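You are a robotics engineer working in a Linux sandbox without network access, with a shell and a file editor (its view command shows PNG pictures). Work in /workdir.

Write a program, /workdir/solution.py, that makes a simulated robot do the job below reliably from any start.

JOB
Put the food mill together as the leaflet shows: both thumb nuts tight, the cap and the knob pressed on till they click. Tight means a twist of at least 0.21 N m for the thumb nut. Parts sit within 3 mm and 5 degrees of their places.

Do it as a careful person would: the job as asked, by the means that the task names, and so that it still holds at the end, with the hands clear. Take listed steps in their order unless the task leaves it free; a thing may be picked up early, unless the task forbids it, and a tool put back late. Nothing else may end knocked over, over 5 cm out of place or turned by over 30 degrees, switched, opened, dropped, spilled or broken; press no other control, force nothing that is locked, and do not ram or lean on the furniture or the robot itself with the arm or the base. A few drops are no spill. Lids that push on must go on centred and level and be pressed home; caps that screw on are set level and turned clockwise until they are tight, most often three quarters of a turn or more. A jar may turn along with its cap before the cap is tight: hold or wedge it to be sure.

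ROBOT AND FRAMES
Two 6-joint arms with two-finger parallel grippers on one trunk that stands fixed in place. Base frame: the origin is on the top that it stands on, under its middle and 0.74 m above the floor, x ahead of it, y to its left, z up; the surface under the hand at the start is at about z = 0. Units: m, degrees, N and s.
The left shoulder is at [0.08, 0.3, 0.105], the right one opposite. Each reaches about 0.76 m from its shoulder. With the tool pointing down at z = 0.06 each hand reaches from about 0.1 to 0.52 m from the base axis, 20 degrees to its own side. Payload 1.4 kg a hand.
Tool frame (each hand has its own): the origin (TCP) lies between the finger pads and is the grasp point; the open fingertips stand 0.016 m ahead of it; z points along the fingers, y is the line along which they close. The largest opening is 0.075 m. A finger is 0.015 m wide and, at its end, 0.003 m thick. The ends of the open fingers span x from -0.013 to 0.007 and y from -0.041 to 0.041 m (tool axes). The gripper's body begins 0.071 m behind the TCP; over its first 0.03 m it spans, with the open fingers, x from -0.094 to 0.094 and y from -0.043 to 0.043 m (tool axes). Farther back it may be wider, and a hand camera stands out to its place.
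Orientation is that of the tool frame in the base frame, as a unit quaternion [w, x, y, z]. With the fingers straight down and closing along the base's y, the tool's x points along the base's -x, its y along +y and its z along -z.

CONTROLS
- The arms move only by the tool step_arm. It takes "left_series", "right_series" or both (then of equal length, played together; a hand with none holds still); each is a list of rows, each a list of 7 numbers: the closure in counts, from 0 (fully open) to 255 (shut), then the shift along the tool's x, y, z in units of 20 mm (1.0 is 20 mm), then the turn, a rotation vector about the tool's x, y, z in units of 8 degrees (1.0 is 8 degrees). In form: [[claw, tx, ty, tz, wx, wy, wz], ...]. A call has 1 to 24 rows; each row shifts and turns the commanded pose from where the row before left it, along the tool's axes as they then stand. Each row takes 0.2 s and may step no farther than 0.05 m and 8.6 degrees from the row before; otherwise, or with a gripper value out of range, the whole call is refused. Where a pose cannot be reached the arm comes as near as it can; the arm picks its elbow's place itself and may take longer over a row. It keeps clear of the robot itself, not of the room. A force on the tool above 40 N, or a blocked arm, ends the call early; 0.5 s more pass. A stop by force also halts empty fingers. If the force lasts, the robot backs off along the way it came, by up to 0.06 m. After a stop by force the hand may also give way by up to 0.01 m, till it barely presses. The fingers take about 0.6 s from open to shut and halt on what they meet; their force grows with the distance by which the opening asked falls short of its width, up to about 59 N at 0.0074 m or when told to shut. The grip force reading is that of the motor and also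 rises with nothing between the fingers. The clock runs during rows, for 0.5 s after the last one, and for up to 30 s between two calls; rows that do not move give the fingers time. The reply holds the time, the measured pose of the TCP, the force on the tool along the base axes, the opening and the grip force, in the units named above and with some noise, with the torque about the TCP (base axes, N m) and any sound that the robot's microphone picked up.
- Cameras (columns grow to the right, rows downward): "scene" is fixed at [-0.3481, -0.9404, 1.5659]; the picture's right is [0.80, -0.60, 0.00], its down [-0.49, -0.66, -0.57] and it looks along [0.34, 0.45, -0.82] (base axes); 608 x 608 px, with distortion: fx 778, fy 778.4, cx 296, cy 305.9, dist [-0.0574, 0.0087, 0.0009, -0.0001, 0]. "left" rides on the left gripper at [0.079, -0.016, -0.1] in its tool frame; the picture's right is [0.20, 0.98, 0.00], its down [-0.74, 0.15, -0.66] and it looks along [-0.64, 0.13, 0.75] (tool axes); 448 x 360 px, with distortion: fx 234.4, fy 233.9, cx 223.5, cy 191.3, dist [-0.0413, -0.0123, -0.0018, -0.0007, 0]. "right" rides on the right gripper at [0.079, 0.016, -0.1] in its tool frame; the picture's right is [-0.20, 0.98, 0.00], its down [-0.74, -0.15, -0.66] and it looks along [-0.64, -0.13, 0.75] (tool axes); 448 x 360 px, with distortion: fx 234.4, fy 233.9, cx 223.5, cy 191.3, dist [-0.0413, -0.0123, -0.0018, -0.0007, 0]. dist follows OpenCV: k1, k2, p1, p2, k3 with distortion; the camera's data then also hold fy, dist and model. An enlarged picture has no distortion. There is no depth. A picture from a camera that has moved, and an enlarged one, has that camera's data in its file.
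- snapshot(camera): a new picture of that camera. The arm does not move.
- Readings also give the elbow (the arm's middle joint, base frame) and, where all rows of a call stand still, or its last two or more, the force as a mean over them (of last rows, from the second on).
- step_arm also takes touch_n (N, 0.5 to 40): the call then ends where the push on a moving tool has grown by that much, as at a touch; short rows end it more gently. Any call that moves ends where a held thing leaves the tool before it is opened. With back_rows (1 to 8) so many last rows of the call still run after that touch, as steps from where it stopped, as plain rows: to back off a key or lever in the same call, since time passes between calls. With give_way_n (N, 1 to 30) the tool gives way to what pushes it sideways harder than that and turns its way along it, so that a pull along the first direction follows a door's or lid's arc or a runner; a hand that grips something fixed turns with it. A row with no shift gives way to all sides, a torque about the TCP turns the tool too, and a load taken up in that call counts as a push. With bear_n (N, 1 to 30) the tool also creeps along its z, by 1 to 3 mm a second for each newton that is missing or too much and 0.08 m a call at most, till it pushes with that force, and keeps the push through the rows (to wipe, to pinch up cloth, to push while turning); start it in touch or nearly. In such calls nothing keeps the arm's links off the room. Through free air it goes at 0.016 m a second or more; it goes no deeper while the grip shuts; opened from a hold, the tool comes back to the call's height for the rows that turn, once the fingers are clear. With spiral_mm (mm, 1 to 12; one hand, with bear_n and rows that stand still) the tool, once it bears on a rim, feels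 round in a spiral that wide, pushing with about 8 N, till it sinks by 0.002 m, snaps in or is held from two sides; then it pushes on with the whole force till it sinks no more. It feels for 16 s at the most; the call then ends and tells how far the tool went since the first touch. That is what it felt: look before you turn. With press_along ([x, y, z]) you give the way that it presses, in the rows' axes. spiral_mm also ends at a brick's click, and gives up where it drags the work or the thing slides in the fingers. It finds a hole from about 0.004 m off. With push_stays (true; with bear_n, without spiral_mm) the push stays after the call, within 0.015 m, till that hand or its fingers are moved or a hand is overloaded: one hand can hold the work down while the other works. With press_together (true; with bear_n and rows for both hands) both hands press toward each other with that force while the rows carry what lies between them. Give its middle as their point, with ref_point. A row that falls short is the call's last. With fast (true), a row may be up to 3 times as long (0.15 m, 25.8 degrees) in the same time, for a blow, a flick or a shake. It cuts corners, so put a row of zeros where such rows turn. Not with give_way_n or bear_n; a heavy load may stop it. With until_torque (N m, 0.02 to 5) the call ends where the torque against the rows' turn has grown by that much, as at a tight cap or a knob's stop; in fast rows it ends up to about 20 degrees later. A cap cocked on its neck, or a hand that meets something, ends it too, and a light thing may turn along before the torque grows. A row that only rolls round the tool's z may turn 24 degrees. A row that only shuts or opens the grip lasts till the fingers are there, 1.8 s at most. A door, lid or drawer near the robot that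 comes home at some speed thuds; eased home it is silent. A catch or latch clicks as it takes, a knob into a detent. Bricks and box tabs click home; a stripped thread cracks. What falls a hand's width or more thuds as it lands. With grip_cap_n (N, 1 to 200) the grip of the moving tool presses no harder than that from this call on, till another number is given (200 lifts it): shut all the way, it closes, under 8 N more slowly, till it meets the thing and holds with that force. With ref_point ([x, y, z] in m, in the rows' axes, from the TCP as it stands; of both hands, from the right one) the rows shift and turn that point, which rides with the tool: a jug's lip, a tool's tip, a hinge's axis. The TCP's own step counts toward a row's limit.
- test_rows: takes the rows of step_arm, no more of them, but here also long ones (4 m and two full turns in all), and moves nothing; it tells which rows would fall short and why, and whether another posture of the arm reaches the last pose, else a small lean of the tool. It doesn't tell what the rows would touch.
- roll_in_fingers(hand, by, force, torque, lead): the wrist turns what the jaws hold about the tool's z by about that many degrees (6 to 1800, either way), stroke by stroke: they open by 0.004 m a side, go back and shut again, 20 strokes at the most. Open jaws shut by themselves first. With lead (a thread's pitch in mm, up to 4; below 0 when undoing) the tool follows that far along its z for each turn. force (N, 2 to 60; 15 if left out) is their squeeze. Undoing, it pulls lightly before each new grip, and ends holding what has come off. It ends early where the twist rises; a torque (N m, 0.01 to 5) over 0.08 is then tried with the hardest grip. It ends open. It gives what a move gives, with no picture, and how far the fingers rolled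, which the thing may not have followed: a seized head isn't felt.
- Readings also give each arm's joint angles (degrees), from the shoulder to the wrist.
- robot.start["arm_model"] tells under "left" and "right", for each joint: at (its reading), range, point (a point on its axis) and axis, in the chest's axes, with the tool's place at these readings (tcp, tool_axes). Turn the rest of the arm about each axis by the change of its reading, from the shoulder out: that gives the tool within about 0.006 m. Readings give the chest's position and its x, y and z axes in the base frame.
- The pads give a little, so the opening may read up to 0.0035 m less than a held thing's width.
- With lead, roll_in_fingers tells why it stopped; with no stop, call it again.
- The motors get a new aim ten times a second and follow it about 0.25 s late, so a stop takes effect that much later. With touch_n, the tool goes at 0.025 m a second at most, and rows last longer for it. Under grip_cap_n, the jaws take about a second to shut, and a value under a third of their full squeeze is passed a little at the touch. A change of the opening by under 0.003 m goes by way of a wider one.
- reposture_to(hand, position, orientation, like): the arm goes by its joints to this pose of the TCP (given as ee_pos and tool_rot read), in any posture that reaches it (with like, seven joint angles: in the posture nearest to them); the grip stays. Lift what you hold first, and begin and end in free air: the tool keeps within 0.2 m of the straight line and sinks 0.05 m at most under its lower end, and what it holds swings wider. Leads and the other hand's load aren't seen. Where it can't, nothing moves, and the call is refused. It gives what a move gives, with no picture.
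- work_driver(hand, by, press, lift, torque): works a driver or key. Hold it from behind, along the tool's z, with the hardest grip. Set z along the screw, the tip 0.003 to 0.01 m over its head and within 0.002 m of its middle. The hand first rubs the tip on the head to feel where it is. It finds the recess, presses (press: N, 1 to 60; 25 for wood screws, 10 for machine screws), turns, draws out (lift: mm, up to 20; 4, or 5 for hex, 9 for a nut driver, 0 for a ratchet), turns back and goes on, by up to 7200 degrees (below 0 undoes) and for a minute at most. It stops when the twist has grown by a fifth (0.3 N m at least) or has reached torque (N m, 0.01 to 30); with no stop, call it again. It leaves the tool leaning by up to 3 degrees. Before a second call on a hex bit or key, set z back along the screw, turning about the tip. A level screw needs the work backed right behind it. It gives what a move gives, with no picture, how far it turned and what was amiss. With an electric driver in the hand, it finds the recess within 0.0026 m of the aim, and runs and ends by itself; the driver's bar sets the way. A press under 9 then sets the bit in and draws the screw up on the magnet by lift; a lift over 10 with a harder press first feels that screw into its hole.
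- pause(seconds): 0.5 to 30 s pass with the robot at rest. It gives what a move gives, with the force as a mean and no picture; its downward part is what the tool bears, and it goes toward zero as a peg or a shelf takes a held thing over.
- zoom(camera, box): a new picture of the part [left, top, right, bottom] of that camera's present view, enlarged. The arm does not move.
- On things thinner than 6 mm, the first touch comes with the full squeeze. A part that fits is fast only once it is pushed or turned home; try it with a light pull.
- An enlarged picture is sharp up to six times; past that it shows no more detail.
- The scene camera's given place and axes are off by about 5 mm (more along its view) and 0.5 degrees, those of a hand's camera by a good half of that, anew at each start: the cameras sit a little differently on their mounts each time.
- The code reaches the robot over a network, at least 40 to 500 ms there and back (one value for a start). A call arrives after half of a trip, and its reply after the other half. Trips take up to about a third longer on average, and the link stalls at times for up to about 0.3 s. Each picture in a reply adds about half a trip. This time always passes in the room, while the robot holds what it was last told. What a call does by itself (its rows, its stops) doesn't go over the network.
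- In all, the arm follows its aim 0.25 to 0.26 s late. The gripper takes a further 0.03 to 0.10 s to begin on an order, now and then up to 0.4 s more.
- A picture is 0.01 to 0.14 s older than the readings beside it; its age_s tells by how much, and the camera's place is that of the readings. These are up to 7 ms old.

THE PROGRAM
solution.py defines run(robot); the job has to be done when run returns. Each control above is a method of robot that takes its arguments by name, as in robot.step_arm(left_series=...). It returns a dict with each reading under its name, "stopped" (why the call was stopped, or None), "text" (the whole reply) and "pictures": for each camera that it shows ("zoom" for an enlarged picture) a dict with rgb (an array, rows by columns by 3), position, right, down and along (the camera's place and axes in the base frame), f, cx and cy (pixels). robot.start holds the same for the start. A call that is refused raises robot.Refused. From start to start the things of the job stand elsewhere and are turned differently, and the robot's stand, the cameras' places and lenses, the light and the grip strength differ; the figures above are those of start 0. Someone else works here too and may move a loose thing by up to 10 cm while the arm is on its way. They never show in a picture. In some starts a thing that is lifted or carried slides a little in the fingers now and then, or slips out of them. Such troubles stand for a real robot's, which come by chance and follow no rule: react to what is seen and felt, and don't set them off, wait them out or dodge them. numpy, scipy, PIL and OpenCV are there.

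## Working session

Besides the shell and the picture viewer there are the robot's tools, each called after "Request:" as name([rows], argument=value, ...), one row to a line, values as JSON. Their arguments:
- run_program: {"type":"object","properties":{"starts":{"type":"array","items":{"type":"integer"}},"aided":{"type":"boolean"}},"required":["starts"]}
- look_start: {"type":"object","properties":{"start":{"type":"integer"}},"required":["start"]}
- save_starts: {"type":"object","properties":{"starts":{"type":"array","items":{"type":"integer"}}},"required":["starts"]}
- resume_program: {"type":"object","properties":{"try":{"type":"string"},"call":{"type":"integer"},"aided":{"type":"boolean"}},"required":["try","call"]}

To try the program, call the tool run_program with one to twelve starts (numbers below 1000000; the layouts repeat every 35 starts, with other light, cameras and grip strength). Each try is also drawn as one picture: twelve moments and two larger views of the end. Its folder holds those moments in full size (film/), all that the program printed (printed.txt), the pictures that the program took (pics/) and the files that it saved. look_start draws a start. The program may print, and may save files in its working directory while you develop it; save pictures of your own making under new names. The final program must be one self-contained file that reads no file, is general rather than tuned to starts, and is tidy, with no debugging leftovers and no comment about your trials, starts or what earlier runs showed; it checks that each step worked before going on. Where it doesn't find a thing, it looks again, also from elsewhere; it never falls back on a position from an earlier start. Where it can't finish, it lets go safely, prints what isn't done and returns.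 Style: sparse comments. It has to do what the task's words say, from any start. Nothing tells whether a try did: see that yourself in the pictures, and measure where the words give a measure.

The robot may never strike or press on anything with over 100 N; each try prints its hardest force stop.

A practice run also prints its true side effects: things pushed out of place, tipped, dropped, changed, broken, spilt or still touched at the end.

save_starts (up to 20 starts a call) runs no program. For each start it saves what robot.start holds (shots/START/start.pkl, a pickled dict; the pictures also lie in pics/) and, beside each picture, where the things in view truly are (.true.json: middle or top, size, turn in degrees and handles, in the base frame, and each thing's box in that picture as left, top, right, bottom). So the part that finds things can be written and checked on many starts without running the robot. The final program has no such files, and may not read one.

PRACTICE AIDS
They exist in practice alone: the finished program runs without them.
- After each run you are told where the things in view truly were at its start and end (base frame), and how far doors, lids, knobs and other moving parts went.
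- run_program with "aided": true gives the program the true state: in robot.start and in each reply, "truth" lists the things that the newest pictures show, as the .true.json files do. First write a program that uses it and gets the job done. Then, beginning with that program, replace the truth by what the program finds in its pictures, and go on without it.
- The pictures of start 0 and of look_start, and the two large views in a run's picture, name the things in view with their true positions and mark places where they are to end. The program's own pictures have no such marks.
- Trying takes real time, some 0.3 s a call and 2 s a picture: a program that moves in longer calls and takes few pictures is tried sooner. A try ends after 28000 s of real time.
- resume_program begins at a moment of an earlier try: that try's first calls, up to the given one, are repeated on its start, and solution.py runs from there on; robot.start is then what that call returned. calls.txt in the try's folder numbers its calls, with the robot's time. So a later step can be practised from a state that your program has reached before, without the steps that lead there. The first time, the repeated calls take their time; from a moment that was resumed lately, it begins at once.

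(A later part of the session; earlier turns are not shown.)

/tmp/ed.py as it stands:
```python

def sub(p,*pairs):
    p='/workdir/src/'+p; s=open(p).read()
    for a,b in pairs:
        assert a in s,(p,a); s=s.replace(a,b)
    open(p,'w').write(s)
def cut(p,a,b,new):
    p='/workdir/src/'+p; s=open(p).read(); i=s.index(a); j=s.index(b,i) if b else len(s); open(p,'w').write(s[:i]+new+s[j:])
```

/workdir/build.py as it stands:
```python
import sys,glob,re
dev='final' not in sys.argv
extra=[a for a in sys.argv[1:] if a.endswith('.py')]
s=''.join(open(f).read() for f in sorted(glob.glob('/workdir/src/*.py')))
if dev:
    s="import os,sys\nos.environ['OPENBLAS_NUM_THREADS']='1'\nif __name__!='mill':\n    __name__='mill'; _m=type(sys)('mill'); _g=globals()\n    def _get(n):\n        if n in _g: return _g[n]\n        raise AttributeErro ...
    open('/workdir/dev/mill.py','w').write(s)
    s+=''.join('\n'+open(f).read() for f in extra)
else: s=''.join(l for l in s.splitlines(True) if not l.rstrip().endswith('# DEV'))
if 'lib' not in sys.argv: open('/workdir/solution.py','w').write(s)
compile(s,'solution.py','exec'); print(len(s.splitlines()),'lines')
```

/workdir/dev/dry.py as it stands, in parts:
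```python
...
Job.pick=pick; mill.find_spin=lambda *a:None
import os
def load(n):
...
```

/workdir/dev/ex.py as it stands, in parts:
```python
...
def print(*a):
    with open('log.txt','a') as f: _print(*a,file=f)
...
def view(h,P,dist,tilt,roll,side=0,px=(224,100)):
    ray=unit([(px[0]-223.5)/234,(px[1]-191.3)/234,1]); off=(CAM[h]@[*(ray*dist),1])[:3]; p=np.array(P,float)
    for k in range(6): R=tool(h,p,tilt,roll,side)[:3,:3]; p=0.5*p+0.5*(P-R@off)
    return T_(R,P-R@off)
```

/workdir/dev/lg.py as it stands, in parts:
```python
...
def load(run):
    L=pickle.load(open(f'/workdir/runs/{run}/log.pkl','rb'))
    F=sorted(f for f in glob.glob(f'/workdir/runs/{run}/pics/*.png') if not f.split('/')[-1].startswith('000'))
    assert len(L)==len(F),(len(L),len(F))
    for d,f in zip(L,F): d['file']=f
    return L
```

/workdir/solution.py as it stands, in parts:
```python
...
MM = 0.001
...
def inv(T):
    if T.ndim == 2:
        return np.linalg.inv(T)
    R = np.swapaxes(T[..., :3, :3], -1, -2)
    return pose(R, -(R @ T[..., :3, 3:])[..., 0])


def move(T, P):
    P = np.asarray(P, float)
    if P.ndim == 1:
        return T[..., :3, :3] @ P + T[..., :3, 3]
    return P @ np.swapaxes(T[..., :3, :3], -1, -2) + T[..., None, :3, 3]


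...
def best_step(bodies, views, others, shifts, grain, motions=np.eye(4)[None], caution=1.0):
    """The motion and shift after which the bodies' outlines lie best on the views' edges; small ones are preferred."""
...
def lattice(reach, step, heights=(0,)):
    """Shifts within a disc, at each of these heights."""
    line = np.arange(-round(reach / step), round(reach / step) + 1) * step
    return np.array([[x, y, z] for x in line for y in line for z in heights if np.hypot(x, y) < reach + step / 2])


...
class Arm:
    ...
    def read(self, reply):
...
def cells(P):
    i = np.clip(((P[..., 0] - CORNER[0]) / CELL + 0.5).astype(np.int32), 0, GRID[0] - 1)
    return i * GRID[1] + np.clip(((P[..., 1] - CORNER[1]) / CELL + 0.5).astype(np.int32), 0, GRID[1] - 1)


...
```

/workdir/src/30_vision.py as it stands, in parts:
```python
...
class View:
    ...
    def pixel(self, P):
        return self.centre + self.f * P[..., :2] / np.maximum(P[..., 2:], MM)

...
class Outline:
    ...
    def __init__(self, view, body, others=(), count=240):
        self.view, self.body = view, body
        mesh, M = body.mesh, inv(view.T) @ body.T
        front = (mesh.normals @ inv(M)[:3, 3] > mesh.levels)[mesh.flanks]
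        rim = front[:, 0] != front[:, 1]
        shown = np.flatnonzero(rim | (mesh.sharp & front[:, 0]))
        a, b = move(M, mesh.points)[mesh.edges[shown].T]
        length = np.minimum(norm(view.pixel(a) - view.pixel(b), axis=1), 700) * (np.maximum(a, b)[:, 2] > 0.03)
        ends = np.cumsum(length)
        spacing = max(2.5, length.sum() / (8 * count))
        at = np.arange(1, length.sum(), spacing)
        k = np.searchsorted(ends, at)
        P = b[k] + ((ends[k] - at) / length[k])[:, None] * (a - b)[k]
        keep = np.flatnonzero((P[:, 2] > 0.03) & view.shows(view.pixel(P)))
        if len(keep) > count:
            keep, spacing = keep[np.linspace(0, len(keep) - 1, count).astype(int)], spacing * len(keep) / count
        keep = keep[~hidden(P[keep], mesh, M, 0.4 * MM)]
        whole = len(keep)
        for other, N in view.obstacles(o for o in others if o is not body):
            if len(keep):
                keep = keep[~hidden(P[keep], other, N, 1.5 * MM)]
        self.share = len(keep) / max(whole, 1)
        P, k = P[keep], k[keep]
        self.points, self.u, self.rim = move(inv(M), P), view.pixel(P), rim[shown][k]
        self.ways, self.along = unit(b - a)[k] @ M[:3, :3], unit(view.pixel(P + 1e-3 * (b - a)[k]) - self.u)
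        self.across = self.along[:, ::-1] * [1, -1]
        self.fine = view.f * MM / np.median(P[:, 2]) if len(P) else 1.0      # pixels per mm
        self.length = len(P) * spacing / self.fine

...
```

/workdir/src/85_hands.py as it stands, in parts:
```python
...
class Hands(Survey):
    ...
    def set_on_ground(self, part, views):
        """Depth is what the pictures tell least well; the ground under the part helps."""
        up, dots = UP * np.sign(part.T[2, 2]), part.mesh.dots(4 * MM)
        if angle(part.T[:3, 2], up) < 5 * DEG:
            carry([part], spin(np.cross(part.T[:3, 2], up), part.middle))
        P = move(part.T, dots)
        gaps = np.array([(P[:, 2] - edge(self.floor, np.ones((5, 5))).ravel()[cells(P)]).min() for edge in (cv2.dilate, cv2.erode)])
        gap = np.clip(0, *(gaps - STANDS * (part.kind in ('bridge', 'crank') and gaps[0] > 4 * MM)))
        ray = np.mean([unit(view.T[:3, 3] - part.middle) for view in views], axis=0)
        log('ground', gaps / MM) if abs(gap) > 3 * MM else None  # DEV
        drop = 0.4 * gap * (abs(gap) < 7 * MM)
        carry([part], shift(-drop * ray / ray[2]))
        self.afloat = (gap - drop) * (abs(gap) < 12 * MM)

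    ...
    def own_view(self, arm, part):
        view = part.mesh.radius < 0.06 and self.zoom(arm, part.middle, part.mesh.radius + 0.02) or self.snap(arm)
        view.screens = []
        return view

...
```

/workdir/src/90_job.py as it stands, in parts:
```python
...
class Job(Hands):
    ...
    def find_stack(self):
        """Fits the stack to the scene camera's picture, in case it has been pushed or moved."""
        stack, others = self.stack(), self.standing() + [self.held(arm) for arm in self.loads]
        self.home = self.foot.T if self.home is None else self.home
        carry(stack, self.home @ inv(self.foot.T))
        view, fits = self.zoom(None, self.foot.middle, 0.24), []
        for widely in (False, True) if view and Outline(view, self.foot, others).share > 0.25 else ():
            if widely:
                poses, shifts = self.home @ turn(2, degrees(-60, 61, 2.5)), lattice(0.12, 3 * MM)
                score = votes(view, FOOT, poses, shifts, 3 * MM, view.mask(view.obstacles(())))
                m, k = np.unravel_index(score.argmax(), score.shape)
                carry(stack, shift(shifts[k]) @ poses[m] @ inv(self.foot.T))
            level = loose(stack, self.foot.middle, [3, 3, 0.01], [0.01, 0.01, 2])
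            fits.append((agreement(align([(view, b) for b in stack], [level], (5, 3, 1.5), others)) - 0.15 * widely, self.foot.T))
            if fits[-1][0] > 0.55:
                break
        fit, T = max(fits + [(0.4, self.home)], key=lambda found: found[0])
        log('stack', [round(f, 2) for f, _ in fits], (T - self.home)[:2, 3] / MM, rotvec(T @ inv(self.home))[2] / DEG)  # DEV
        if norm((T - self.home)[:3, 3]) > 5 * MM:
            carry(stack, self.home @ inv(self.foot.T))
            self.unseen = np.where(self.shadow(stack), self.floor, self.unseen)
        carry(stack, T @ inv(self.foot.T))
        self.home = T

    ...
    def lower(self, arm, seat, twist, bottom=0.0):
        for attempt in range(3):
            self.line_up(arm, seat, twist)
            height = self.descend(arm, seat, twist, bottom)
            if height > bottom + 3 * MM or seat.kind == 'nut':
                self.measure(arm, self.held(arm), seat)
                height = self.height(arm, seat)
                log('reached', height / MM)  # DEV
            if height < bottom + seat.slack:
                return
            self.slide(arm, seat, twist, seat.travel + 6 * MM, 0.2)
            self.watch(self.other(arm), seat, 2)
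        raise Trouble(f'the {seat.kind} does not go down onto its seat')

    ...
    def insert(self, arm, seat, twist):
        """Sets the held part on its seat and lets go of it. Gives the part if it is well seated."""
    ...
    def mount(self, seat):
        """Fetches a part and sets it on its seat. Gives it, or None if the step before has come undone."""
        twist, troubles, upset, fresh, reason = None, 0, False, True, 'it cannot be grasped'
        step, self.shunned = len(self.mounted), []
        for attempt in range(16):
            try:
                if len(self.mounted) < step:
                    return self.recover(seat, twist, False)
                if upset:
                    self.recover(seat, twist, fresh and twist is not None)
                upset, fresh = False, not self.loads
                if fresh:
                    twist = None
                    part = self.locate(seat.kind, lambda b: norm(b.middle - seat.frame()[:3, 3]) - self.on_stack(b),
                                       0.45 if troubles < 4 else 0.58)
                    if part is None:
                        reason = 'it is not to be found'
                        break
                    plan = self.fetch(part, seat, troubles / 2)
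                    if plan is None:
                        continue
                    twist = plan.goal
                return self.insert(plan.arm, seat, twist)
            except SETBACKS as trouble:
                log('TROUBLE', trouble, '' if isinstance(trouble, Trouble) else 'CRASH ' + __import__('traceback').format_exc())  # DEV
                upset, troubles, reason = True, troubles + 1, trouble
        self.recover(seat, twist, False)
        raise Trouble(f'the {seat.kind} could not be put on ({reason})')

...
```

```bash
cd /workdir; sed -n 1080,1095p solution.py; grep -n "\.rim\b" solution.py; grep -n "before" src/85_hands.py src/90_job.py | cut -c1-150; sed -n '/def carve/,/def shadow/p' src/70_survey.py | head -5; ls runs/*/cp_*_step_.pkl | tr '\n' ' '; for r in 027_start210 027_start230; do tail -1 runs/$r/log.txt; done; python - <<'EOF'
import pickle
f=open('/workdir/runs/027_start230/tape.pkl','rb')
import sys; sys.path.insert(0,'/workdir/dev')
pickle.load(f); w=0
while True:
    try: n,a,d=pickle.load(f)
    except Exception: break
    w+=0 if isinstance(d,str) else d['wall']
print('wall in calls',w)
EOF
```

```text
        views = []
        for k, bearing in enumerate(bearings):
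            way = 1 - 2 * (k % 2)
            q = np.array([-arm.side * bearing, -32 + 6 * way, 108 - 4 * way, 80, 8 * way, -14 * way]) * DEG
            if self.go(arm, q):
                views.append(self.snap(arm))
        return views

    def find_foot(self, views):
        """The pose at which the foot covers most red and its board most green."""
        red, green, seen = np.zeros((3, GRID[0] // 4, GRID[1] // 4), np.float32)
        for view in views:
            shown = 1 - view.mask(view.obstacles(()))
            for total, mask in zip((green, red, seen), (*rig_colours(view.rgb), 1)):
                total += overhead(view, shown * mask, 0.022, 4)
        red, green, best = red / (seen + 0.5), green / (seen + 0.5), (0.0, None)
347:        self.points, self.u, self.rim = move(inv(M), P), view.pixel(P), rim[shown][k]
src/85_hands.py:235:        """How far the part has to be raised before it can be moved sideways."""
src/85_hands.py:294:        view, before = self.tint(self.own_view(arm, part)), part.T
src/85_hands.py:300:        log('pregrasp', part.kind, float(likeness), (part.T - before)[:3, 3] / MM, freedoms[1].x / MM)  # DEV
src/85_hands.py:303:            part.T = before
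src/85_hands.py:410:        before, found = part.T, []
src/85_hands.py:416:            part.T, shifts = before, lattice(reach * MM, step * MM, [-MM, 0, MM]) @ axes[:, [0, 2, 1]].T
src/85_hands.py:433:        view, before = self.own_view(arm, part), part.T
src/85_hands.py:436:        log('in hand', part.kind, float(fit), 'moved', (part.T - before)[:3, 3] / MM, rotvec(inv(arm.tool()) @ part.T @ inv(before
src/90_job.py:32:# In the leaflet's order. The knob goes before the cap, which the crank could lever off while the knob is pressed on.
src/90_job.py:99:        views, holding, before = sum(foreign, own), arm in self.loads, part.T
src/90_job.py:123:        log('measure', part.kind, [len(g) for g in [own] + foreign], float(fit), float(backdrop), 'moved', (part.T - before)[:3, 3] 
src/90_job.py:335:        """Fetches a part and sets it on its seat. Gives it, or None if the step before has come undone."""
src/90_job.py:447:        """Moves such parts into the open beforehand."""
    def carve(self, views):
        """Lowers the clutter wherever bare ground was seen through the air."""
        heights = np.full(GRID, 1.0, np.float32)
        for z in np.array([130, 100, 80, 64, 48, 36, 26, BOARD_TOP, 8, 0]) * MM:
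            votes, looks = np.zeros((2, *GRID), np.uint8)
runs/021_start20/cp_0087_step_.pkl runs/021_start21/cp_0083_step_.pkl runs/021_start22/cp_0086_step_.pkl runs/021_start24/cp_0084_step_.pkl runs/021_start25/cp_0081_step_.pkl runs/021_start46/cp_0086_step_.pkl runs/021_start48/cp_0083_step_.pkl runs/021_start50/cp_0090_step_.pkl runs/021_start52/cp_0084_step_.pkl runs/021_start53/cp_0088_step_.pkl runs/021_start70/cp_0094_step_.pkl runs/022_start10/cp_0084_step_.pkl runs/022_start12/cp_0081_step_.pkl runs/022_start14/cp_0081_step_.pkl runs/022_start16/cp_0094_step_.pkl runs/022_start2/cp_0082_step_.pkl runs/022_start55/cp_0087_step_.pkl runs/022_start58/cp_0085_step_.pkl runs/022_start7/cp_0087_step_.pkl runs/022_start81/cp_0088_step_.pkl runs/022_start85/cp_0081_step_.pkl runs/022_start87/cp_0088_step_.pkl runs/023_start0/cp_0088_step_.pkl runs/024_start26/cp_0100_step_.pkl runs/024_start28/cp_0090_step_.pkl runs/024_start29/cp_0094_step_.pkl runs/025_start120/cp_0095_step_.pkl runs/025_start122/cp_0091_step_.pkl runs/025_start38/cp_0094_step_.pkl runs/025_start40/cp_0103_step_.pkl runs/025_start64/cp_0095_step_.pkl runs/025_start65/cp_0097_step_.pkl runs/025_start68/cp_0091_step_.pkl runs/025_start71/cp_0090_step_.pkl runs/026_start116/cp_0088_step_.pkl runs/026_start118/cp_0101_step_.pkl runs/026_start155/cp_0101_step_.pkl runs/027_start223/cp_0100_step_.pkl runs/027_start224/cp_0095_step_.pkl 1680.6 #1033 c72 END
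1461.5 #913 c70 END
wall in calls 4325.196964740753
```

```bash
cd /workdir; python - <<'EOF'
exec(open('/tmp/ed.py').read())
sub('30_vision.py',("self.points, self.u, self.rim = move(inv(M), P), view.pixel(P), rim[shown][k]","self.points, self.u = move(inv(M), P), view.pixel(P)"),
("""        rim = front[:, 0] != front[:, 1]
        shown = np.flatnonzero(rim | (mesh.sharp & front[:, 0]))""","""        shown = np.flatnonzero((front[:, 0] != front[:, 1]) | (mesh.sharp & front[:, 0]))"""))
sub('85_hands.py',("        view, before = self.own_view(arm, part), part.T\n","        view = self.own_view(arm, part)\n        before = part.T  # DEV\n"))
sub('90_job.py',("        views, holding, before = sum(foreign, own), arm in self.loads, part.T\n","        views, holding = sum(foreign, own), arm in self.loads\n        before = part.T  # DEV\n"),
("fit, T = max(fits + [(0.4, self.home)], key=lambda found: found[0])","T = max(fits + [(0.4, self.home)], key=lambda found: found[0])[1]"),
("        for attempt in range(3):\n            self.line_up","        for _ in range(3):\n            self.line_up"),
("        for attempt in range(16):","        for _ in range(16):"))
EOF
grep -h "# DEV$" src/*.py | sed 's/^ *//' | grep -v "^log(\|^mark(\|^checkpoint(\|^keep_" | cut -c1-140; grep -n "\.n\b" src/*.py | head; python build.py lib; (timeout 200 python -u dev/dry.py 223 224 122 > /tmp/dry1.txt 2>&1 &) ; timeout 200 python -u dev/dry.py 120 68 71 2>&1 | cut -c1-220; sleep 8; cut -c1-220 /tmp/dry1.txt; python build.py final; python dev/unused.py; awk 'length>130 {print FNR": "length}' solution.py
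```

```text
plan = min(plans, key=lambda plan: plan.cost, default=None)  # DEV
before = part.T  # DEV
before = part.T  # DEV
robot = Tape(robot)  # DEV
except Exception:  # DEV
import traceback; log(traceback.format_exc()); print('FAILED')  # DEV
2801 lines
120 cpu 62 t 1391 calls 555 pics 263 rep 63 later nutinf nutinf (r8 11) knob:r120>l68m>r23 cap:r142m>l75>r8
68 cpu 51 t 1269 calls 511 pics 259 rep 52 later  cap:r180m>r180>r142m>r60>r15
71 cpu 19 t 1096 calls 443 pics 215 rep 46 later 
223 cpu 24 t 1256 calls 501 pics 245 rep 52 later nutinf nutinf (r8 8) cap:r105!m>r45
224 cpu 18 t 1087 calls 434 pics 242 rep 48 later 
122 cpu 25 t 1257 calls 505 pics 258 rep 56 later nutinf capinf nutinf (r8 10) capinf (r15 13)
2569 lines
unused local total in find_foot 1087
unused local kind in look_around 1750
unused local views in look_closely 1763
undefined set()
496: 131
542: 132
1062: 134
1134: 131
1395: 132
1714: 132
1737: 144
1810: 131
```

```bash
cd /workdir; sed 's/^import os$/_tu=Job.true_up\ndef tu(S,arm,seat,twist):\n    carry([b for b in S.mounted if b.kind in ("sieve","paddle")],shift([0.002,0.001,0])); _tu(S,arm,seat,twist); print([a for a in L if a[0] in ("true up","trued")][-2:])\nJob.true_up=tu\nimport os/' dev/dry.py > /tmp/dry2.py; timeout 100 python -u /tmp/dry2.py 71 | cut -c1-220; sed -n '1737p' solution.py; python - <<'EOF'
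exec(open('/tmp/ed.py').read())
sub('85_hands.py',("""        P = move(part.T, dots)
        gaps = np.array([(P[:, 2] - edge(self.floor, np.ones((5, 5))).ravel()[cells(P)]).min() for edge in (cv2.dilate, cv2.erode)])""",
"""        P, grounds = move(part.T, dots), [edge(self.floor, np.ones((5, 5))) for edge in (cv2.dilate, cv2.erode)]
        gaps = np.array([(P[:, 2] - ground.ravel()[cells(P)]).min() for ground in grounds])""")) if False else None
EOF
awk 'length>130' solution.py | cut -c1-150
```

```text
[('true up', array([2.27 , 0.995, 0.   ])), ('trued', array([[0.011, 0.007, 1.151]]), array([0, 0, 0]))]
[('true up', array([2.022, 1.093, 0.   ])), ('trued', array([[-0.001, -0.001,  1.078]]), array([0, 0, 0]))]
71 cpu 22 t 1125 calls 456 pics 215 rep 48 later 
            poses.append(best_step([part], views, others, lattice(9 * MM, 1.5 * MM, np.arange(-6, 13, 2) * MM), 1.5 * MM, caution=0.3) @ part.T)
    u = np.clip(np.round((u + 0.5) / coarse - 0.5) + rim, rim // 2, [columns - rim // 2 - 1, rows - rim // 2 - 1]).astype(np.int32)
        score = sum(votes(view, TRIMS[part.kind], part.T @ turn(2, spins), lattice(MM, MM), 1.3 * MM, view.mask(view.obstacles(())))
        good = (P[:, 2] > 0) & (abs(x) < 0.45) & (abs(y + 0.42) < 0.18) & (abs(norm(P, axis=1) - (near + far) / 2) < (far - near) / 2)
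                masks[view] = [cv2.GaussianBlur(cv2.morphologyEx(np.uint8(m) * 200, cv2.MORPH_CLOSE, np.ones((5, 5))), (0, 0), 1.2)
        """The best fit that starts from one of these poses, and its likeness. Of good fits, that which explains most edges wins."""
        gaps = np.array([(P[:, 2] - edge(self.floor, np.ones((5, 5))).ravel()[cells(P)]).min() for edge in (cv2.dilate, cv2.erode)])
            poses.append(best_step([part], views, others, lattice(9 * MM, 1.5 * MM, np.arange(-6, 13, 2) * MM), 1.5 * MM, caution=0.3) @ part.T)
        costs = (0.5 * norm(spots - part.middle, axis=1) + (reach.min(0) < 0.17) - 4 * np.minimum(room[tuple(fits.T)] - base, 0.04)
```

```bash
cd /workdir; python - <<'EOF'
exec(open('/tmp/ed.py').read())
sub('85_hands.py',("""        P = move(part.T, dots)
        gaps = np.array([(P[:, 2] - edge(self.floor, np.ones((5, 5))).ravel()[cells(P)]).min() for edge in (cv2.dilate, cv2.erode)])""",
"""        P, grounds = move(part.T, dots), [edge(self.floor, np.ones((5, 5))) for edge in (cv2.dilate, cv2.erode)]
        gaps = np.array([(P[:, 2] - ground.ravel()[cells(P)]).min() for ground in grounds])"""),
("""            poses.append(best_step([part], views, others, lattice(9 * MM, 1.5 * MM, np.arange(-6, 13, 2) * MM), 1.5 * MM, caution=0.3) @ part.T)""",
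"""            shifts = lattice(9 * MM, 1.5 * MM, np.arange(-6, 13, 2) * MM)
            poses.append(best_step([part], views, others, shifts, 1.5 * MM, caution=0.3) @ part.T)"""))
EOF
python build.py lib; timeout 100 python -u dev/dry.py 71 | cut -c1-200; python build.py final; python dev/unused.py; rm -rf /workdir/dev/src028; cp -r src dev/src028; cp solution.py dev/final028.py; tail -32 solution.py
```

```text
2802 lines
71 cpu 18 t 1103 calls 447 pics 215 rep 47 later 
2570 lines
unused local total in find_foot 1087
unused local kind in look_around 1751
unused local views in look_closely 1764
undefined set()

    def assemble(self):
        self.get_bearings()
        self.make_room()
        while len(self.mounted) < len(STEPS):
            self.do(Seat(self, *STEPS[len(self.mounted)]))

    def do(self, seat):
        part = self.mount(seat)
        if seat.kind == 'nut':
            self.screw_down(seat, part)

    def stand_clear(self):
        """Lays down whatever is held and draws both arms back."""
        for arm in self.arms:
            for action in ([self.lay_aside] if arm in self.loads else []) + [self.park]:
                try:
                    action(arm)
                except Trouble as trouble:
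                    print(f'While standing clear: {trouble}.')


def run(robot):
    job = Job(robot)
    try:
        job.assemble()
    except (*SETBACKS, robot.Refused) as trouble:
        left = [step[0] for step in STEPS[len(job.mounted):]]
        print(f'Not done: {trouble}. Parts still to be put on: {", ".join(left) or "none"}.')
    else:
        print('The food mill is put together.')
    job.stand_clear()
```

```bash
cd /workdir; cmp solution.py dev/final028.py && echo "solution.py is the final build"; python -c "import ast;ast.parse(open('solution.py').read())"; grep -c "DEV" solution.py; ls runs | tail -3
```

```text
solution.py is the final build
0
027_start228
027_start229
027_start230
```

Request:
run_program(starts=[336,337,338,339,340,341,342,343,346,347,349,319])

```text
start 336: the program ran to its end; ended at 1704 s after 1040 calls; force stops 0; side effects: none; picture: runs/028_start336/film.png
truly, at the start (base frame, m): catch bowl middle [0.392, -0.507, 0.039], turned -90.0 degrees; spacer tube middle [0.272, -0.447, 0.064], turned -90.0 degrees; spacer tube middle [0.207, -0.447, 0.064], turned -90.0 degrees; mill hopper middle [0.38, 0.023, 0.046], turned -90.0 degrees; sieve disc middle [0.144, -0.063, 0.022], turned -94.0 degrees; mill paddle middle [0.125, 0.072, 0.044], turned 75.0 degrees; thrust bush middle [0.194, -0.505, 0.03], turned -46.0 degrees; mill bridge middle [0.412, -0.262, 0.031], turned -90.0 degrees; mill crank middle [0.393, -0.637, 0.042], turned 0.0 degrees; thumb nut middle [0.147, -0.223, 0.009], turned 34.0 degrees; thumb nut middle [0.397, -0.709, 0.009], turned 99.0 degrees; spindle cap middle [0.105, -0.423, 0.011], turned -96.0 degrees; crank knob middle [0.135, -0.527, 0.021], turned -26.0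 degrees; red napkin middle [0.353, 0.262, 0.035]; blue tea towel middle [0.407, 0.294, 0.019]; linen basket middle [0.427, 0.273, 0.033], turned 0.0 degrees
truly, at the end (base frame, m): catch bowl middle [0.258, -0.262, 0.051], turned 43.0 degrees; spacer tube middle [0.257, -0.16, 0.075], turned -31.0 degrees; spacer tube middle [0.256, -0.364, 0.075], turned -67.0 degrees; mill hopper middle [0.257, -0.263, 0.097], turned -90.0 degrees; sieve disc middle [0.257, -0.263, 0.082], turned -135.0 degrees; mill paddle middle [0.258, -0.263, 0.117], turned -1.0 degrees; thrust bush middle [0.258, -0.262, 0.113], turned 14.0 degrees; mill bridge middle [0.257, -0.261, 0.132], turned -90.0 degrees; mill crank middle [0.257, -0.232, 0.154], turned 91.0 degrees; thumb nut middle [0.257, -0.16, 0.146], turned 20.0 degrees; thumb nut middle [0.257, -0.364, 0.146], turned 97.0 degrees; spindle cap middle [0.258, -0.263, 0.16], turned -16.0 degrees; crank knob middle [0.256, -0.2, 0.169], turned 79.0 degrees; mill foot middle [0.257, -0.262, 0.085], turned -90.0 degrees; red napkin middle [0.353, 0.262, 0.035]; mill board middle [0.322, -0.262, 0.016], turned -90.0 degrees
The food mill is put together.

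start 337: the program ran to its end; ended at 1562 s after 952 calls; force stops 0; side effects: none; picture: runs/028_start337/film.png
truly, at the start (base frame, m): catch bowl middle [0.392, -0.507, 0.039], turned -90.0 degrees; spacer tube middle [0.272, -0.447, 0.064], turned -90.0 degrees; spacer tube middle [0.207, -0.447, 0.064], turned -90.0 degrees; mill hopper middle [0.38, 0.023, 0.046], turned -90.0 degrees; sieve disc middle [0.118, -0.043, 0.012], turned 174.0 degrees; mill paddle middle [0.13, 0.118, 0.05], turned -147.0 degrees; thrust bush middle [0.284, -0.629, 0.03], turned -55.0 degrees; mill bridge middle [0.412, -0.262, 0.031], turned -90.0 degrees; mill crank middle [0.393, -0.637, 0.042], turned 0.0 degrees; thumb nut middle [0.189, -0.571, 0.025], turned -140.0 degrees; thumb nut middle [0.107, -0.495, 0.009], turned 117.0 degrees; spindle cap middle [0.147, -0.427, 0.011], turned -91.0 degrees; crank knob middle [0.367, -0.695, 0.021], turned -123.0 degrees; red napkin middle [0.353, 0.262, 0.035]; blue tea towel middle [0.407, 0.294, 0.019]; linen basket middle [0.427, 0.273, 0.033], turned 0.0 degrees
truly, at the end (base frame, m): catch bowl middle [0.257, -0.262, 0.051], turned 42.0 degrees; spacer tube middle [0.257, -0.16, 0.075], turned -20.0 degrees; spacer tube middle [0.257, -0.363, 0.075], turned -47.0 degrees; mill hopper middle [0.257, -0.262, 0.097], turned -90.0 degrees; sieve disc middle [0.256, -0.264, 0.082], turned 136.0 degrees; mill paddle middle [0.256, -0.263, 0.117], turned 90.0 degrees; thrust bush middle [0.256, -0.262, 0.113], turned 1.0 degrees; mill bridge middle [0.257, -0.263, 0.132], turned -90.0 degrees; mill crank middle [0.256, -0.233, 0.154], turned 90.0 degrees; thumb nut middle [0.257, -0.364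, 0.146], turned -132.0 degrees; thumb nut middle [0.257, -0.16, 0.146], turned -159.0 degrees; spindle cap middle [0.256, -0.263, 0.16], turned -115.0 degrees; crank knob middle [0.256, -0.201, 0.169], turned -33.0 degrees; mill foot middle [0.257, -0.262, 0.085], turned -90.0 degrees; mill board middle [0.322, -0.262, 0.016], turned -90.0 degrees; red napkin middle [0.353, 0.262, 0.035]
The food mill is put together.

start 338: the program ran to its end; ended at 1697 s after 1029 calls; force stops 0; side effects: none; picture: runs/028_start338/film.png
truly, at the start (base frame, m): catch bowl middle [0.392, -0.507, 0.039], turned -90.0 degrees; spacer tube middle [0.272, -0.447, 0.064], turned -90.0 degrees; spacer tube middle [0.207, -0.447, 0.064], turned -90.0 degrees; mill hopper middle [0.38, 0.023, 0.046], turned -90.0 degrees; sieve disc middle [0.135, -0.058, 0.021], turned -9.0 degrees; mill paddle middle [0.134, 0.131, 0.044], turned -133.0 degrees; thrust bush middle [0.389, -0.703, 0.014], turned 82.0 degrees; mill bridge middle [0.412, -0.262, 0.031], turned -90.0 degrees; mill crank middle [0.393, -0.637, 0.042], turned 0.0 degrees; thumb nut middle [0.214, -0.751, 0.009], turned 30.0 degrees; thumb nut middle [0.288, -0.664, 0.025], turned 103.0 degrees; spindle cap middle [0.153, -0.574, 0.009], turned -178.0 degrees; crank knob middle [0.191, -0.716, 0.015], turned 16.0 degrees; red napkin middle [0.353, 0.262, 0.035]; blue tea towel middle [0.407, 0.294, 0.019]; linen basket middle [0.427, 0.273, 0.033], turned 0.0 degrees
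truly, at the end (base frame, m): catch bowl middle [0.257, -0.262, 0.051], turned 37.0 degrees; spacer tube middle [0.257, -0.16, 0.075], turned -32.0 degrees; spacer tube middle [0.257, -0.364, 0.075], turned -74.0 degrees; mill hopper middle [0.257, -0.262, 0.097], turned -90.0 degrees; sieve disc middle [0.257, -0.263, 0.082], turned -55.0 degrees; mill paddle middle [0.257, -0.263, 0.117], turned 179.0 degrees; thrust bush middle [0.257, -0.262, 0.113], turned 127.0 degrees; mill bridge middle [0.257, -0.263, 0.132], turned -90.0 degrees; mill crank middle [0.257, -0.231, 0.154], turned 90.0 degrees; thumb nut middle [0.257, -0.364, 0.146], turned 43.0 degrees; thumb nut middle [0.257, -0.16, 0.146], turned 152.0 degrees; spindle cap middle [0.257, -0.263, 0.16], turned -166.0 degrees; crank knob middle [0.257, -0.199, 0.169], turned -65.0 degrees; mill foot middle [0.257, -0.262, 0.085], turned -90.0 degrees; mill board middle [0.322, -0.262, 0.016], turned -90.0 degrees; red napkin middle [0.351, 0.259, 0.035]
The food mill is put together.

start 339: the program ran to its end; ended at 1551 s after 940 calls; force stops 0; side effects: none; picture: runs/028_start339/film.png
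truly, at the start (base frame, m): catch bowl middle [0.392, -0.507, 0.039], turned -90.0 degrees; spacer tube middle [0.272, -0.447, 0.064], turned -90.0 degrees; spacer tube middle [0.207, -0.447, 0.064], turned -90.0 degrees; mill hopper middle [0.38, 0.023, 0.046], turned -90.0 degrees; sieve disc middle [0.232, -0.057, 0.028], turned -90.0 degrees; mill paddle middle [0.117, -0.063, 0.043], turned 169.0 degrees; thrust bush middle [0.271, -0.491, 0.03], turned 124.0 degrees; mill bridge middle [0.412, -0.262, 0.031], turned -90.0 degrees; mill crank middle [0.393, -0.637, 0.042], turned 0.0 degrees; thumb nut middle [0.154, -0.668, 0.012], turned -121.0 degrees; thumb nut middle [0.145, -0.398, 0.009], turned -139.0 degrees; spindle cap middle [0.273, -0.703, 0.009], turned 59.0 degrees; crank knob middle [0.073, -0.582, 0.015], turned 86.0 degrees; red napkin middle [0.353, 0.262, 0.035]; blue tea towel middle [0.407, 0.294, 0.019]; linen basket middle [0.427, 0.273, 0.033], turned 0.0 degrees
truly, at the end (base frame, m): catch bowl middle [0.258, -0.262, 0.051], turned 45.0 degrees; spacer tube middle [0.257, -0.16, 0.075], turned -28.0 degrees; spacer tube middle [0.256, -0.364, 0.075], turned -31.0 degrees; mill hopper middle [0.256, -0.263, 0.097], turned -90.0 degrees; sieve disc middle [0.257, -0.263, 0.082], turned -125.0 degrees; mill paddle middle [0.257, -0.262, 0.117], turned 93.0 degrees; thrust bush middle [0.258, -0.262, 0.113], turned 171.0 degrees; mill bridge middle [0.256, -0.263, 0.132], turned -90.0 degrees; mill crank middle [0.256, -0.232, 0.154], turned 93.0 degrees; thumb nut middle [0.257, -0.364, 0.146], turned -5.0 degrees; thumb nut middle [0.257, -0.16, 0.146], turned -151.0 degrees; spindle cap middle [0.257, -0.262, 0.16], turned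 134.0 degrees; crank knob middle [0.255, -0.2, 0.169], turned 95.0 degrees; mill foot middle [0.257, -0.262, 0.085], turned -90.0 degrees; mill board middle [0.322, -0.262, 0.016], turned -90.0 degrees; red napkin middle [0.353, 0.262, 0.035]
The food mill is put together.

start 340: the program ran to its end; ended at 2245 s after 1280 calls; force stops 0; side effects: none; picture: runs/028_start340/film.png
truly, at the start (base frame, m): catch bowl middle [0.223, -0.223, 0.039], turned 180.0 degrees; spacer tube middle [0.272, -0.097, 0.064], turned -90.0 degrees; spacer tube middle [0.207, -0.097, 0.064], turned -90.0 degrees; mill hopper middle [0.38, 0.373, 0.046], turned -90.0 degrees; sieve disc middle [0.189, 0.307, 0.028], turned 167.0 degrees; mill paddle middle [0.171, 0.491, 0.059], turned 124.0 degrees; thrust bush middle [0.328, -0.37, 0.014], turned -156.0 degrees; mill bridge middle [0.412, 0.088, 0.031], turned -90.0 degrees; mill crank middle [0.393, -0.287, 0.042], turned 0.0 degrees; thumb nut middle [0.398, -0.373, 0.009], turned 22.0 degrees; thumb nut middle [0.113, -0.182, 0.009], turned 106.0 degrees; spindle cap middle [0.197, -0.345, 0.009], turned -148.0 degrees; crank knob middle [0.114, -0.032, 0.021], turned 43.0 degrees; yellow t-shirt middle [0.608, -0.24, 0.039]; shirt basket middle [0.599, -0.25, 0.033], turned -90.0 degrees; mill board middle [0.322, 0.088, 0.016], turned -90.0 degrees
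truly, at the end (base frame, m): catch bowl middle [0.257, 0.088, 0.051], turned -72.0 degrees; spacer tube middle [0.257, -0.014, 0.075], turned -82.0 degrees; mill hopper middle [0.257, 0.089, 0.097], turned -90.0 degrees; sieve disc middle [0.256, 0.089, 0.082], turned 74.0 degrees; mill paddle middle [0.256, 0.089, 0.117], turned -7.0 degrees; thrust bush middle [0.256, 0.088, 0.113], turned -58.0 degrees; mill bridge middle [0.257, 0.089, 0.132], turned -90.0 degrees; mill crank middle [0.255, 0.12, 0.154], turned 91.0 degrees; thumb nut middle [0.257, -0.014, 0.146], turned 37.0 degrees; thumb nut middle [0.257, 0.19, 0.146], turned -24.0 degrees; spindle cap middle [0.256, 0.089, 0.16], turned 9.0 degrees; crank knob middle [0.255, 0.152, 0.169], turned 89.0 degrees; mill foot middle [0.257, 0.088, 0.085], turned -90.0 degrees; red napkin middle [0.353, 0.612, 0.035]; mill board middle [0.322, 0.088, 0.016], turned -90.0 degrees; linen basket middle [0.427, 0.623, 0.033], turned 0.0 degrees
The food mill is put together.

start 341: the program ran to its end; ended at 1915 s after 1205 calls; force stops 0; side effects: none; picture: runs/028_start341/film.png
truly, at the start (base frame, m): catch bowl middle [0.391, -0.527, 0.039], turned 94.0 degrees; spacer tube middle [0.272, -0.447, 0.064], turned -90.0 degrees; spacer tube middle [0.207, -0.447, 0.064], turned -90.0 degrees; mill hopper middle [0.38, 0.023, 0.046], turned -90.0 degrees; sieve disc middle [0.109, -0.129, 0.012], turned 141.0 degrees; mill paddle middle [0.143, 0.112, 0.053], turned 151.0 degrees; thrust bush middle [0.171, -0.709, 0.011], turned 176.0 degrees; mill bridge middle [0.412, -0.262, 0.031], turned -90.0 degrees; mill crank middle [0.393, -0.637, 0.042], turned 0.0 degrees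; thumb nut middle [0.27, -0.684, 0.015], turned -160.0 degrees; thumb nut middle [0.141, -0.456, 0.009], turned -139.0 degrees; spindle cap middle [0.114, -0.586, 0.011], turned 108.0 degrees; crank knob middle [0.342, -0.69, 0.021], turned -119.0 degrees; red napkin middle [0.353, 0.262, 0.035]; blue tea towel middle [0.407, 0.294, 0.019]; linen basket middle [0.427, 0.273, 0.033], turned 0.0 degrees
truly, at the end (base frame, m): catch bowl middle [0.257, -0.261, 0.051], turned -161.0 degrees; spacer tube middle [0.258, -0.16, 0.075], turned -19.0 degrees; spacer tube middle [0.257, -0.363, 0.075], turned -59.0 degrees; mill hopper middle [0.258, -0.262, 0.097], turned -90.0 degrees; sieve disc middle [0.256, -0.261, 0.082], turned 112.0 degrees; mill paddle middle [0.256, -0.26, 0.117], turned 89.0 degrees; thrust bush middle [0.256, -0.261, 0.113], turned -92.0 degrees; mill bridge middle [0.257, -0.262, 0.132], turned -91.0 degrees; mill crank middle [0.255, -0.229, 0.154], turned 90.0 degrees; thumb nut middle [0.257, -0.364, 0.146], turned -161.0 degrees; thumb nut middle [0.257, -0.16, 0.146], turned -146.0 degrees; spindle cap middle [0.256, -0.26, 0.16], turned -178.0 degrees; crank knob middle [0.255, -0.197, 0.169], turned -17.0 degrees; mill foot middle [0.257, -0.262, 0.085], turned -90.0 degrees; mill board middle [0.322, -0.262, 0.016], turned -90.0 degrees; red napkin middle [0.353, 0.263, 0.035]
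The food mill is put together.

start 342: the program ran to its end; ended at 2234 s after 1069 calls; force stops 0; side effects: none; picture: runs/028_start342/film.png
truly, at the start (base frame, m): catch bowl middle [0.392, -0.307, 0.039], turned -90.0 degrees; spacer tube middle [0.272, -0.247, 0.064], turned -90.0 degrees; spacer tube middle [0.207, -0.247, 0.064], turned -90.0 degrees; mill hopper middle [0.38, 0.223, 0.046], turned -90.0 degrees; sieve disc middle [0.232, 0.143, 0.028], turned -90.0 degrees; mill paddle middle [0.123, 0.112, 0.043], turned 96.0 degrees; thrust bush middle [0.463, -0.144, 0.03], turned 151.0 degrees; mill bridge middle [0.412, -0.062, 0.031], turned -90.0 degrees; mill crank middle [0.393, -0.437, 0.042], turned 0.0 degrees; thumb nut middle [0.131, -0.189, 0.009], turned -173.0 degrees; thumb nut middle [0.141, -0.315, 0.009], turned -107.0 degrees; spindle cap middle [0.192, -0.346, 0.025], turned -156.0 degrees; crank knob middle [0.164, -0.496, 0.021], turned 70.0 degrees; red napkin middle [0.353, 0.462, 0.035]; linen basket middle [0.427, 0.473, 0.033], turned 0.0 degrees; green dish cloth middle [0.489, 0.477, 0.032]
truly, at the end (base frame, m): catch bowl middle [0.257, -0.062, 0.051], turned -34.0 degrees; spacer tube middle [0.258, 0.04, 0.075], turned -36.0 degrees; spacer tube middle [0.257, -0.164, 0.075], turned -44.0 degrees; mill hopper middle [0.256, -0.061, 0.097], turned -90.0 degrees; sieve disc middle [0.257, -0.061, 0.082], turned -136.0 degrees; mill paddle middle [0.257, -0.062, 0.117], turned 89.0 degrees; thrust bush middle [0.257, -0.062, 0.113], turned 159.0 degrees; mill bridge middle [0.257, -0.061, 0.132], turned -90.0 degrees; mill crank middle [0.257, -0.031, 0.154], turned 91.0 degrees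; thumb nut middle [0.257, 0.04, 0.146], turned -147.0 degrees; thumb nut middle [0.257, -0.164, 0.146], turned 16.0 degrees; spindle cap middle [0.257, -0.062, 0.16], turned -36.0 degrees; crank knob middle [0.256, 0.001, 0.169], turned -155.0 degrees; red napkin middle [0.353, 0.462, 0.035]; blue tea towel middle [0.407, 0.494, 0.019]; linen basket middle [0.427, 0.473, 0.033], turned 0.0 degrees
The food mill is put together.

start 343: the program ran to its end; ended at 2053 s after 1170 calls; force stops 0; side effects: none; picture: runs/028_start343/film.png
truly, at the start (base frame, m): catch bowl middle [0.392, -0.507, 0.039], turned -90.0 degrees; spacer tube middle [0.272, -0.447, 0.064], turned -90.0 degrees; spacer tube middle [0.207, -0.447, 0.064], turned -90.0 degrees; mill hopper middle [0.38, 0.023, 0.046], turned -90.0 degrees; sieve disc middle [0.13, -0.06, 0.02], turned -147.0 degrees; mill paddle middle [0.212, 0.111, 0.06], turned 8.0 degrees; thrust bush middle [0.27, -0.645, 0.03], turned -17.0 degrees; mill bridge middle [0.412, -0.262, 0.031], turned -90.0 degrees; mill crank middle [0.392, -0.637, 0.042], turned 0.0 degrees; thumb nut middle [0.202, -0.731, 0.009], turned -132.0 degrees; thumb nut middle [0.137, -0.418, 0.009], turned -163.0 degrees; spindle cap middle [0.219, -0.504, 0.025], turned 77.0 degrees; crank knob middle [0.122, -0.527, 0.021], turned 104.0 degrees; blue tea towel middle [0.407, 0.294, 0.019]; red napkin middle [0.353, 0.262, 0.035]; linen basket middle [0.427, 0.273, 0.033], turned 0.0 degrees
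truly, at the end (base frame, m): catch bowl middle [0.257, -0.262, 0.051], turned 40.0 degrees; spacer tube middle [0.258, -0.16, 0.075], turned -29.0 degrees; spacer tube middle [0.256, -0.364, 0.075], turned -60.0 degrees; mill hopper middle [0.257, -0.262, 0.097], turned -91.0 degrees; sieve disc middle [0.256, -0.262, 0.082], turned 179.0 degrees; mill paddle middle [0.256, -0.262, 0.117], turned -91.0 degrees; thrust bush middle [0.255, -0.262, 0.113], turned 57.0 degrees; mill bridge middle [0.256, -0.262, 0.132], turned 90.0 degrees; mill crank middle [0.256, -0.231, 0.154], turned 90.0 degrees; thumb nut middle [0.257, -0.364, 0.146], turned -175.0 degrees; thumb nut middle [0.257, -0.16, 0.146], turned -179.0 degrees; spindle cap middle [0.256, -0.262, 0.16], turned 14.0 degrees; crank knob middle [0.256, -0.199, 0.169], turned -129.0 degrees; mill foot middle [0.257, -0.262, 0.085], turned -90.0 degrees; red napkin middle [0.353, 0.262, 0.035]; mill board middle [0.322, -0.262, 0.016], turned -90.0 degrees
The food mill is put together.

start 346: the program ran to its end; ended at 1570 s after 962 calls; force stops 0; side effects: none; picture: runs/028_start346/film.png
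truly, at the start (base frame, m): catch bowl middle [0.392, -0.507, 0.039], turned -90.0 degrees; spacer tube middle [0.272, -0.447, 0.064], turned -90.0 degrees; spacer tube middle [0.207, -0.447, 0.064], turned -90.0 degrees; mill hopper middle [0.38, 0.023, 0.046], turned -90.0 degrees; sieve disc middle [0.133, -0.029, 0.021], turned -84.0 degrees; mill paddle middle [0.125, 0.116, 0.046], turned 56.0 degrees; thrust bush middle [0.257, -0.701, 0.014], turned 12.0 degrees; mill bridge middle [0.412, -0.262, 0.031], turned -90.0 degrees; mill crank middle [0.393, -0.637, 0.042], turned 0.0 degrees; thumb nut middle [0.146, -0.431, 0.015], turned 91.0 degrees; thumb nut middle [0.172, -0.528, 0.025], turned 175.0 degrees; spindle cap middle [0.345, -0.697, 0.009], turned 174.0 degrees; crank knob middle [0.255, -0.594, 0.037], turned -154.0 degrees; blue tea towel middle [0.407, 0.294, 0.019]; red napkin middle [0.353, 0.262, 0.035]; linen basket middle [0.427, 0.273, 0.033], turned 0.0 degrees
truly, at the end (base frame, m): catch bowl middle [0.257, -0.262, 0.051], turned 42.0 degrees; spacer tube middle [0.257, -0.16, 0.075], turned -25.0 degrees; spacer tube middle [0.257, -0.364, 0.075], turned -51.0 degrees; mill hopper middle [0.256, -0.262, 0.097], turned -90.0 degrees; sieve disc middle [0.256, -0.261, 0.082], turned -130.0 degrees; mill paddle middle [0.257, -0.261, 0.117], turned -92.0 degrees; thrust bush middle [0.257, -0.261, 0.113], turned 86.0 degrees; mill bridge middle [0.256, -0.262, 0.132], turned -90.0 degrees; mill crank middle [0.256, -0.23, 0.154], turned 92.0 degrees; thumb nut middle [0.257, -0.16, 0.146], turned -80.0 degrees; thumb nut middle [0.257, -0.364, 0.146], turned -178.0 degrees; spindle cap middle [0.257, -0.261, 0.16], turned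 -111.0 degrees; crank knob middle [0.255, -0.198, 0.169], turned -63.0 degrees; mill foot middle [0.257, -0.262, 0.085], turned -90.0 degrees; mill board middle [0.322, -0.262, 0.016], turned -90.0 degrees; red napkin middle [0.353, 0.262, 0.035]
The food mill is put together.

start 347: the program ran to its end; ended at 2197 s after 1238 calls; force stops 0; side effects: none; picture: runs/028_start347/film.png
truly, at the start (base frame, m): catch bowl middle [0.392, -0.207, 0.039], turned -90.0 degrees; spacer tube middle [0.272, -0.147, 0.064], turned -90.0 degrees; spacer tube middle [0.207, -0.147, 0.064], turned -90.0 degrees; mill hopper middle [0.38, 0.323, 0.046], turned -90.0 degrees; sieve disc middle [0.232, 0.243, 0.028], turned -90.0 degrees; mill paddle middle [0.218, 0.479, 0.051], turned 110.0 degrees; thrust bush middle [0.259, -0.366, 0.03], turned 162.0 degrees; mill bridge middle [0.412, 0.038, 0.031], turned -90.0 degrees; mill crank middle [0.393, -0.337, 0.042], turned 0.0 degrees; thumb nut middle [0.345, -0.433, 0.009], turned 79.0 degrees; thumb nut middle [0.174, -0.321, 0.025], turned -59.0 degrees; spindle cap middle [0.276, -0.423, 0.009], turned -1.0 degrees; yellow t-shirt middle [0.608, -0.29, 0.039]; shirt basket middle [0.599, -0.3, 0.033], turned -90.0 degrees; red napkin middle [0.353, 0.562, 0.035]; mill board middle [0.322, 0.038, 0.016], turned -90.0 degrees
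truly, at the end (base frame, m): catch bowl middle [0.257, 0.038, 0.051], turned -29.0 degrees; mill hopper middle [0.256, 0.038, 0.097], turned -90.0 degrees; sieve disc middle [0.257, 0.039, 0.082], turned -118.0 degrees; mill paddle middle [0.257, 0.038, 0.117], turned 0.0 degrees; thrust bush middle [0.256, 0.038, 0.113], turned -90.0 degrees; mill bridge middle [0.257, 0.037, 0.132], turned -90.0 degrees; mill crank middle [0.257, 0.07, 0.154], turned 90.0 degrees; thumb nut middle [0.257, -0.064, 0.146], turned 101.0 degrees; thumb nut middle [0.257, 0.14, 0.146], turned 69.0 degrees; spindle cap middle [0.257, 0.038, 0.16], turned 92.0 degrees; crank knob middle [0.257, 0.102, 0.169], turned -134.0 degrees; red napkin middle [0.353, 0.562, 0.035]; blue tea towel middle [0.407, 0.594, 0.019]; mill foot middle [0.257, 0.038, 0.085], turned -90.0 degrees; linen basket middle [0.427, 0.573, 0.033], turned 0.0 degrees; mill board middle [0.322, 0.038, 0.016], turned -90.0 degrees
The food mill is put together.

start 349: the program ran to its end; ended at 1657 s after 883 calls; force stops 0; side effects: none; picture: runs/028_start349/film.png
truly, at the start (base frame, m): catch bowl middle [0.392, -0.507, 0.039], turned -90.0 degrees; spacer tube middle [0.272, -0.447, 0.064], turned -90.0 degrees; spacer tube middle [0.207, -0.447, 0.064], turned -90.0 degrees; mill hopper middle [0.38, 0.023, 0.046], turned -90.0 degrees; sieve disc middle [0.149, -0.053, 0.023], turned -156.0 degrees; mill paddle middle [0.127, 0.1, 0.045], turned -98.0 degrees; thrust bush middle [0.133, -0.545, 0.014], turned 63.0 degrees; mill bridge middle [0.412, -0.262, 0.031], turned -90.0 degrees; mill crank middle [0.393, -0.637, 0.042], turned 0.0 degrees; thumb nut middle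 [0.198, -0.64, 0.025], turned -85.0 degrees; thumb nut middle [0.28, -0.74, 0.009], turned 75.0 degrees; spindle cap middle [0.316, -0.654, 0.025], turned 166.0 degrees; crank knob middle [0.352, -0.707, 0.021], turned -141.0 degrees; red napkin middle [0.353, 0.262, 0.035]; blue tea towel middle [0.407, 0.294, 0.019]; linen basket middle [0.427, 0.273, 0.033], turned 0.0 degrees
truly, at the end (base frame, m): catch bowl middle [0.257, -0.262, 0.051], turned 38.0 degrees; spacer tube middle [0.258, -0.16, 0.075], turned -30.0 degrees; spacer tube middle [0.256, -0.364, 0.075], turned -54.0 degrees; mill hopper middle [0.257, -0.262, 0.097], turned -90.0 degrees; sieve disc middle [0.256, -0.263, 0.082], turned 159.0 degrees; mill paddle middle [0.257, -0.263, 0.117], turned 179.0 degrees; thrust bush middle [0.256, -0.263, 0.113], turned 154.0 degrees; mill bridge middle [0.257, -0.263, 0.132], turned -90.0 degrees; mill crank middle [0.256, -0.232, 0.154], turned 90.0 degrees; thumb nut middle [0.257, -0.16, 0.146], turned -24.0 degrees; thumb nut middle [0.257, -0.364, 0.146], turned -39.0 degrees; spindle cap middle [0.257, -0.263, 0.16], turned -124.0 degrees; crank knob middle [0.256, -0.2, 0.169], turned -53.0 degrees; mill foot middle [0.257, -0.262, 0.085], turned -90.0 degrees; mill board middle [0.322, -0.262, 0.016], turned -90.0 degrees; red napkin middle [0.353, 0.262, 0.035]
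The food mill is put together.

start 319: the program ran to its end; ended at 1643 s after 1005 calls; force stops 0; side effects: none; picture: runs/028_start319/film.png
truly, at the start (base frame, m): catch bowl middle [0.392, -0.507, 0.039], turned -90.0 degrees; spacer tube middle [0.272, -0.447, 0.064], turned -90.0 degrees; spacer tube middle [0.207, -0.447, 0.064], turned -90.0 degrees; mill hopper middle [0.38, 0.023, 0.046], turned -90.0 degrees; sieve disc middle [0.232, -0.057, 0.028], turned -90.0 degrees; mill paddle middle [0.185, 0.11, 0.059], turned 6.0 degrees; thrust bush middle [0.252, -0.517, 0.03], turned 168.0 degrees; mill bridge middle [0.412, -0.262, 0.031], turned -90.0 degrees; mill crank middle [0.393, -0.637, 0.042], turned 0.0 degrees; thumb nut middle [0.41, -0.717, 0.009], turned 124.0 degrees; thumb nut middle [0.153, -0.498, 0.012], turned -19.0 degrees; spindle cap middle [0.122, -0.626, 0.009], turned -148.0 degrees; crank knob middle [0.217, -0.572, 0.037], turned 55.0 degrees; blue tea towel middle [0.407, 0.294, 0.019]; red napkin middle [0.353, 0.262, 0.035]; linen basket middle [0.427, 0.273, 0.033], turned 0.0 degrees
truly, at the end (base frame, m): catch bowl middle [0.257, -0.262, 0.051], turned 42.0 degrees; spacer tube middle [0.257, -0.16, 0.075], turned -31.0 degrees; spacer tube middle [0.257, -0.364, 0.075], turned -60.0 degrees; mill hopper middle [0.257, -0.262, 0.097], turned -90.0 degrees; sieve disc middle [0.256, -0.261, 0.082], turned -133.0 degrees; mill paddle middle [0.256, -0.26, 0.117], turned -90.0 degrees; thrust bush middle [0.256, -0.261, 0.113], turned -131.0 degrees; mill bridge middle [0.257, -0.262, 0.132], turned -90.0 degrees; mill crank middle [0.255, -0.229, 0.154], turned 91.0 degrees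; thumb nut middle [0.257, -0.364, 0.146], turned 95.0 degrees; thumb nut middle [0.257, -0.16, 0.146], turned 110.0 degrees; spindle cap middle [0.256, -0.26, 0.16], turned 67.0 degrees; crank knob middle [0.255, -0.197, 0.169], turned 146.0 degrees; mill foot middle [0.257, -0.262, 0.085], turned -90.0 degrees; red napkin middle [0.353, 0.262, 0.035]; mill board middle [0.322, -0.262, 0.016], turned -90.0 degrees
The food mill is put together.
```

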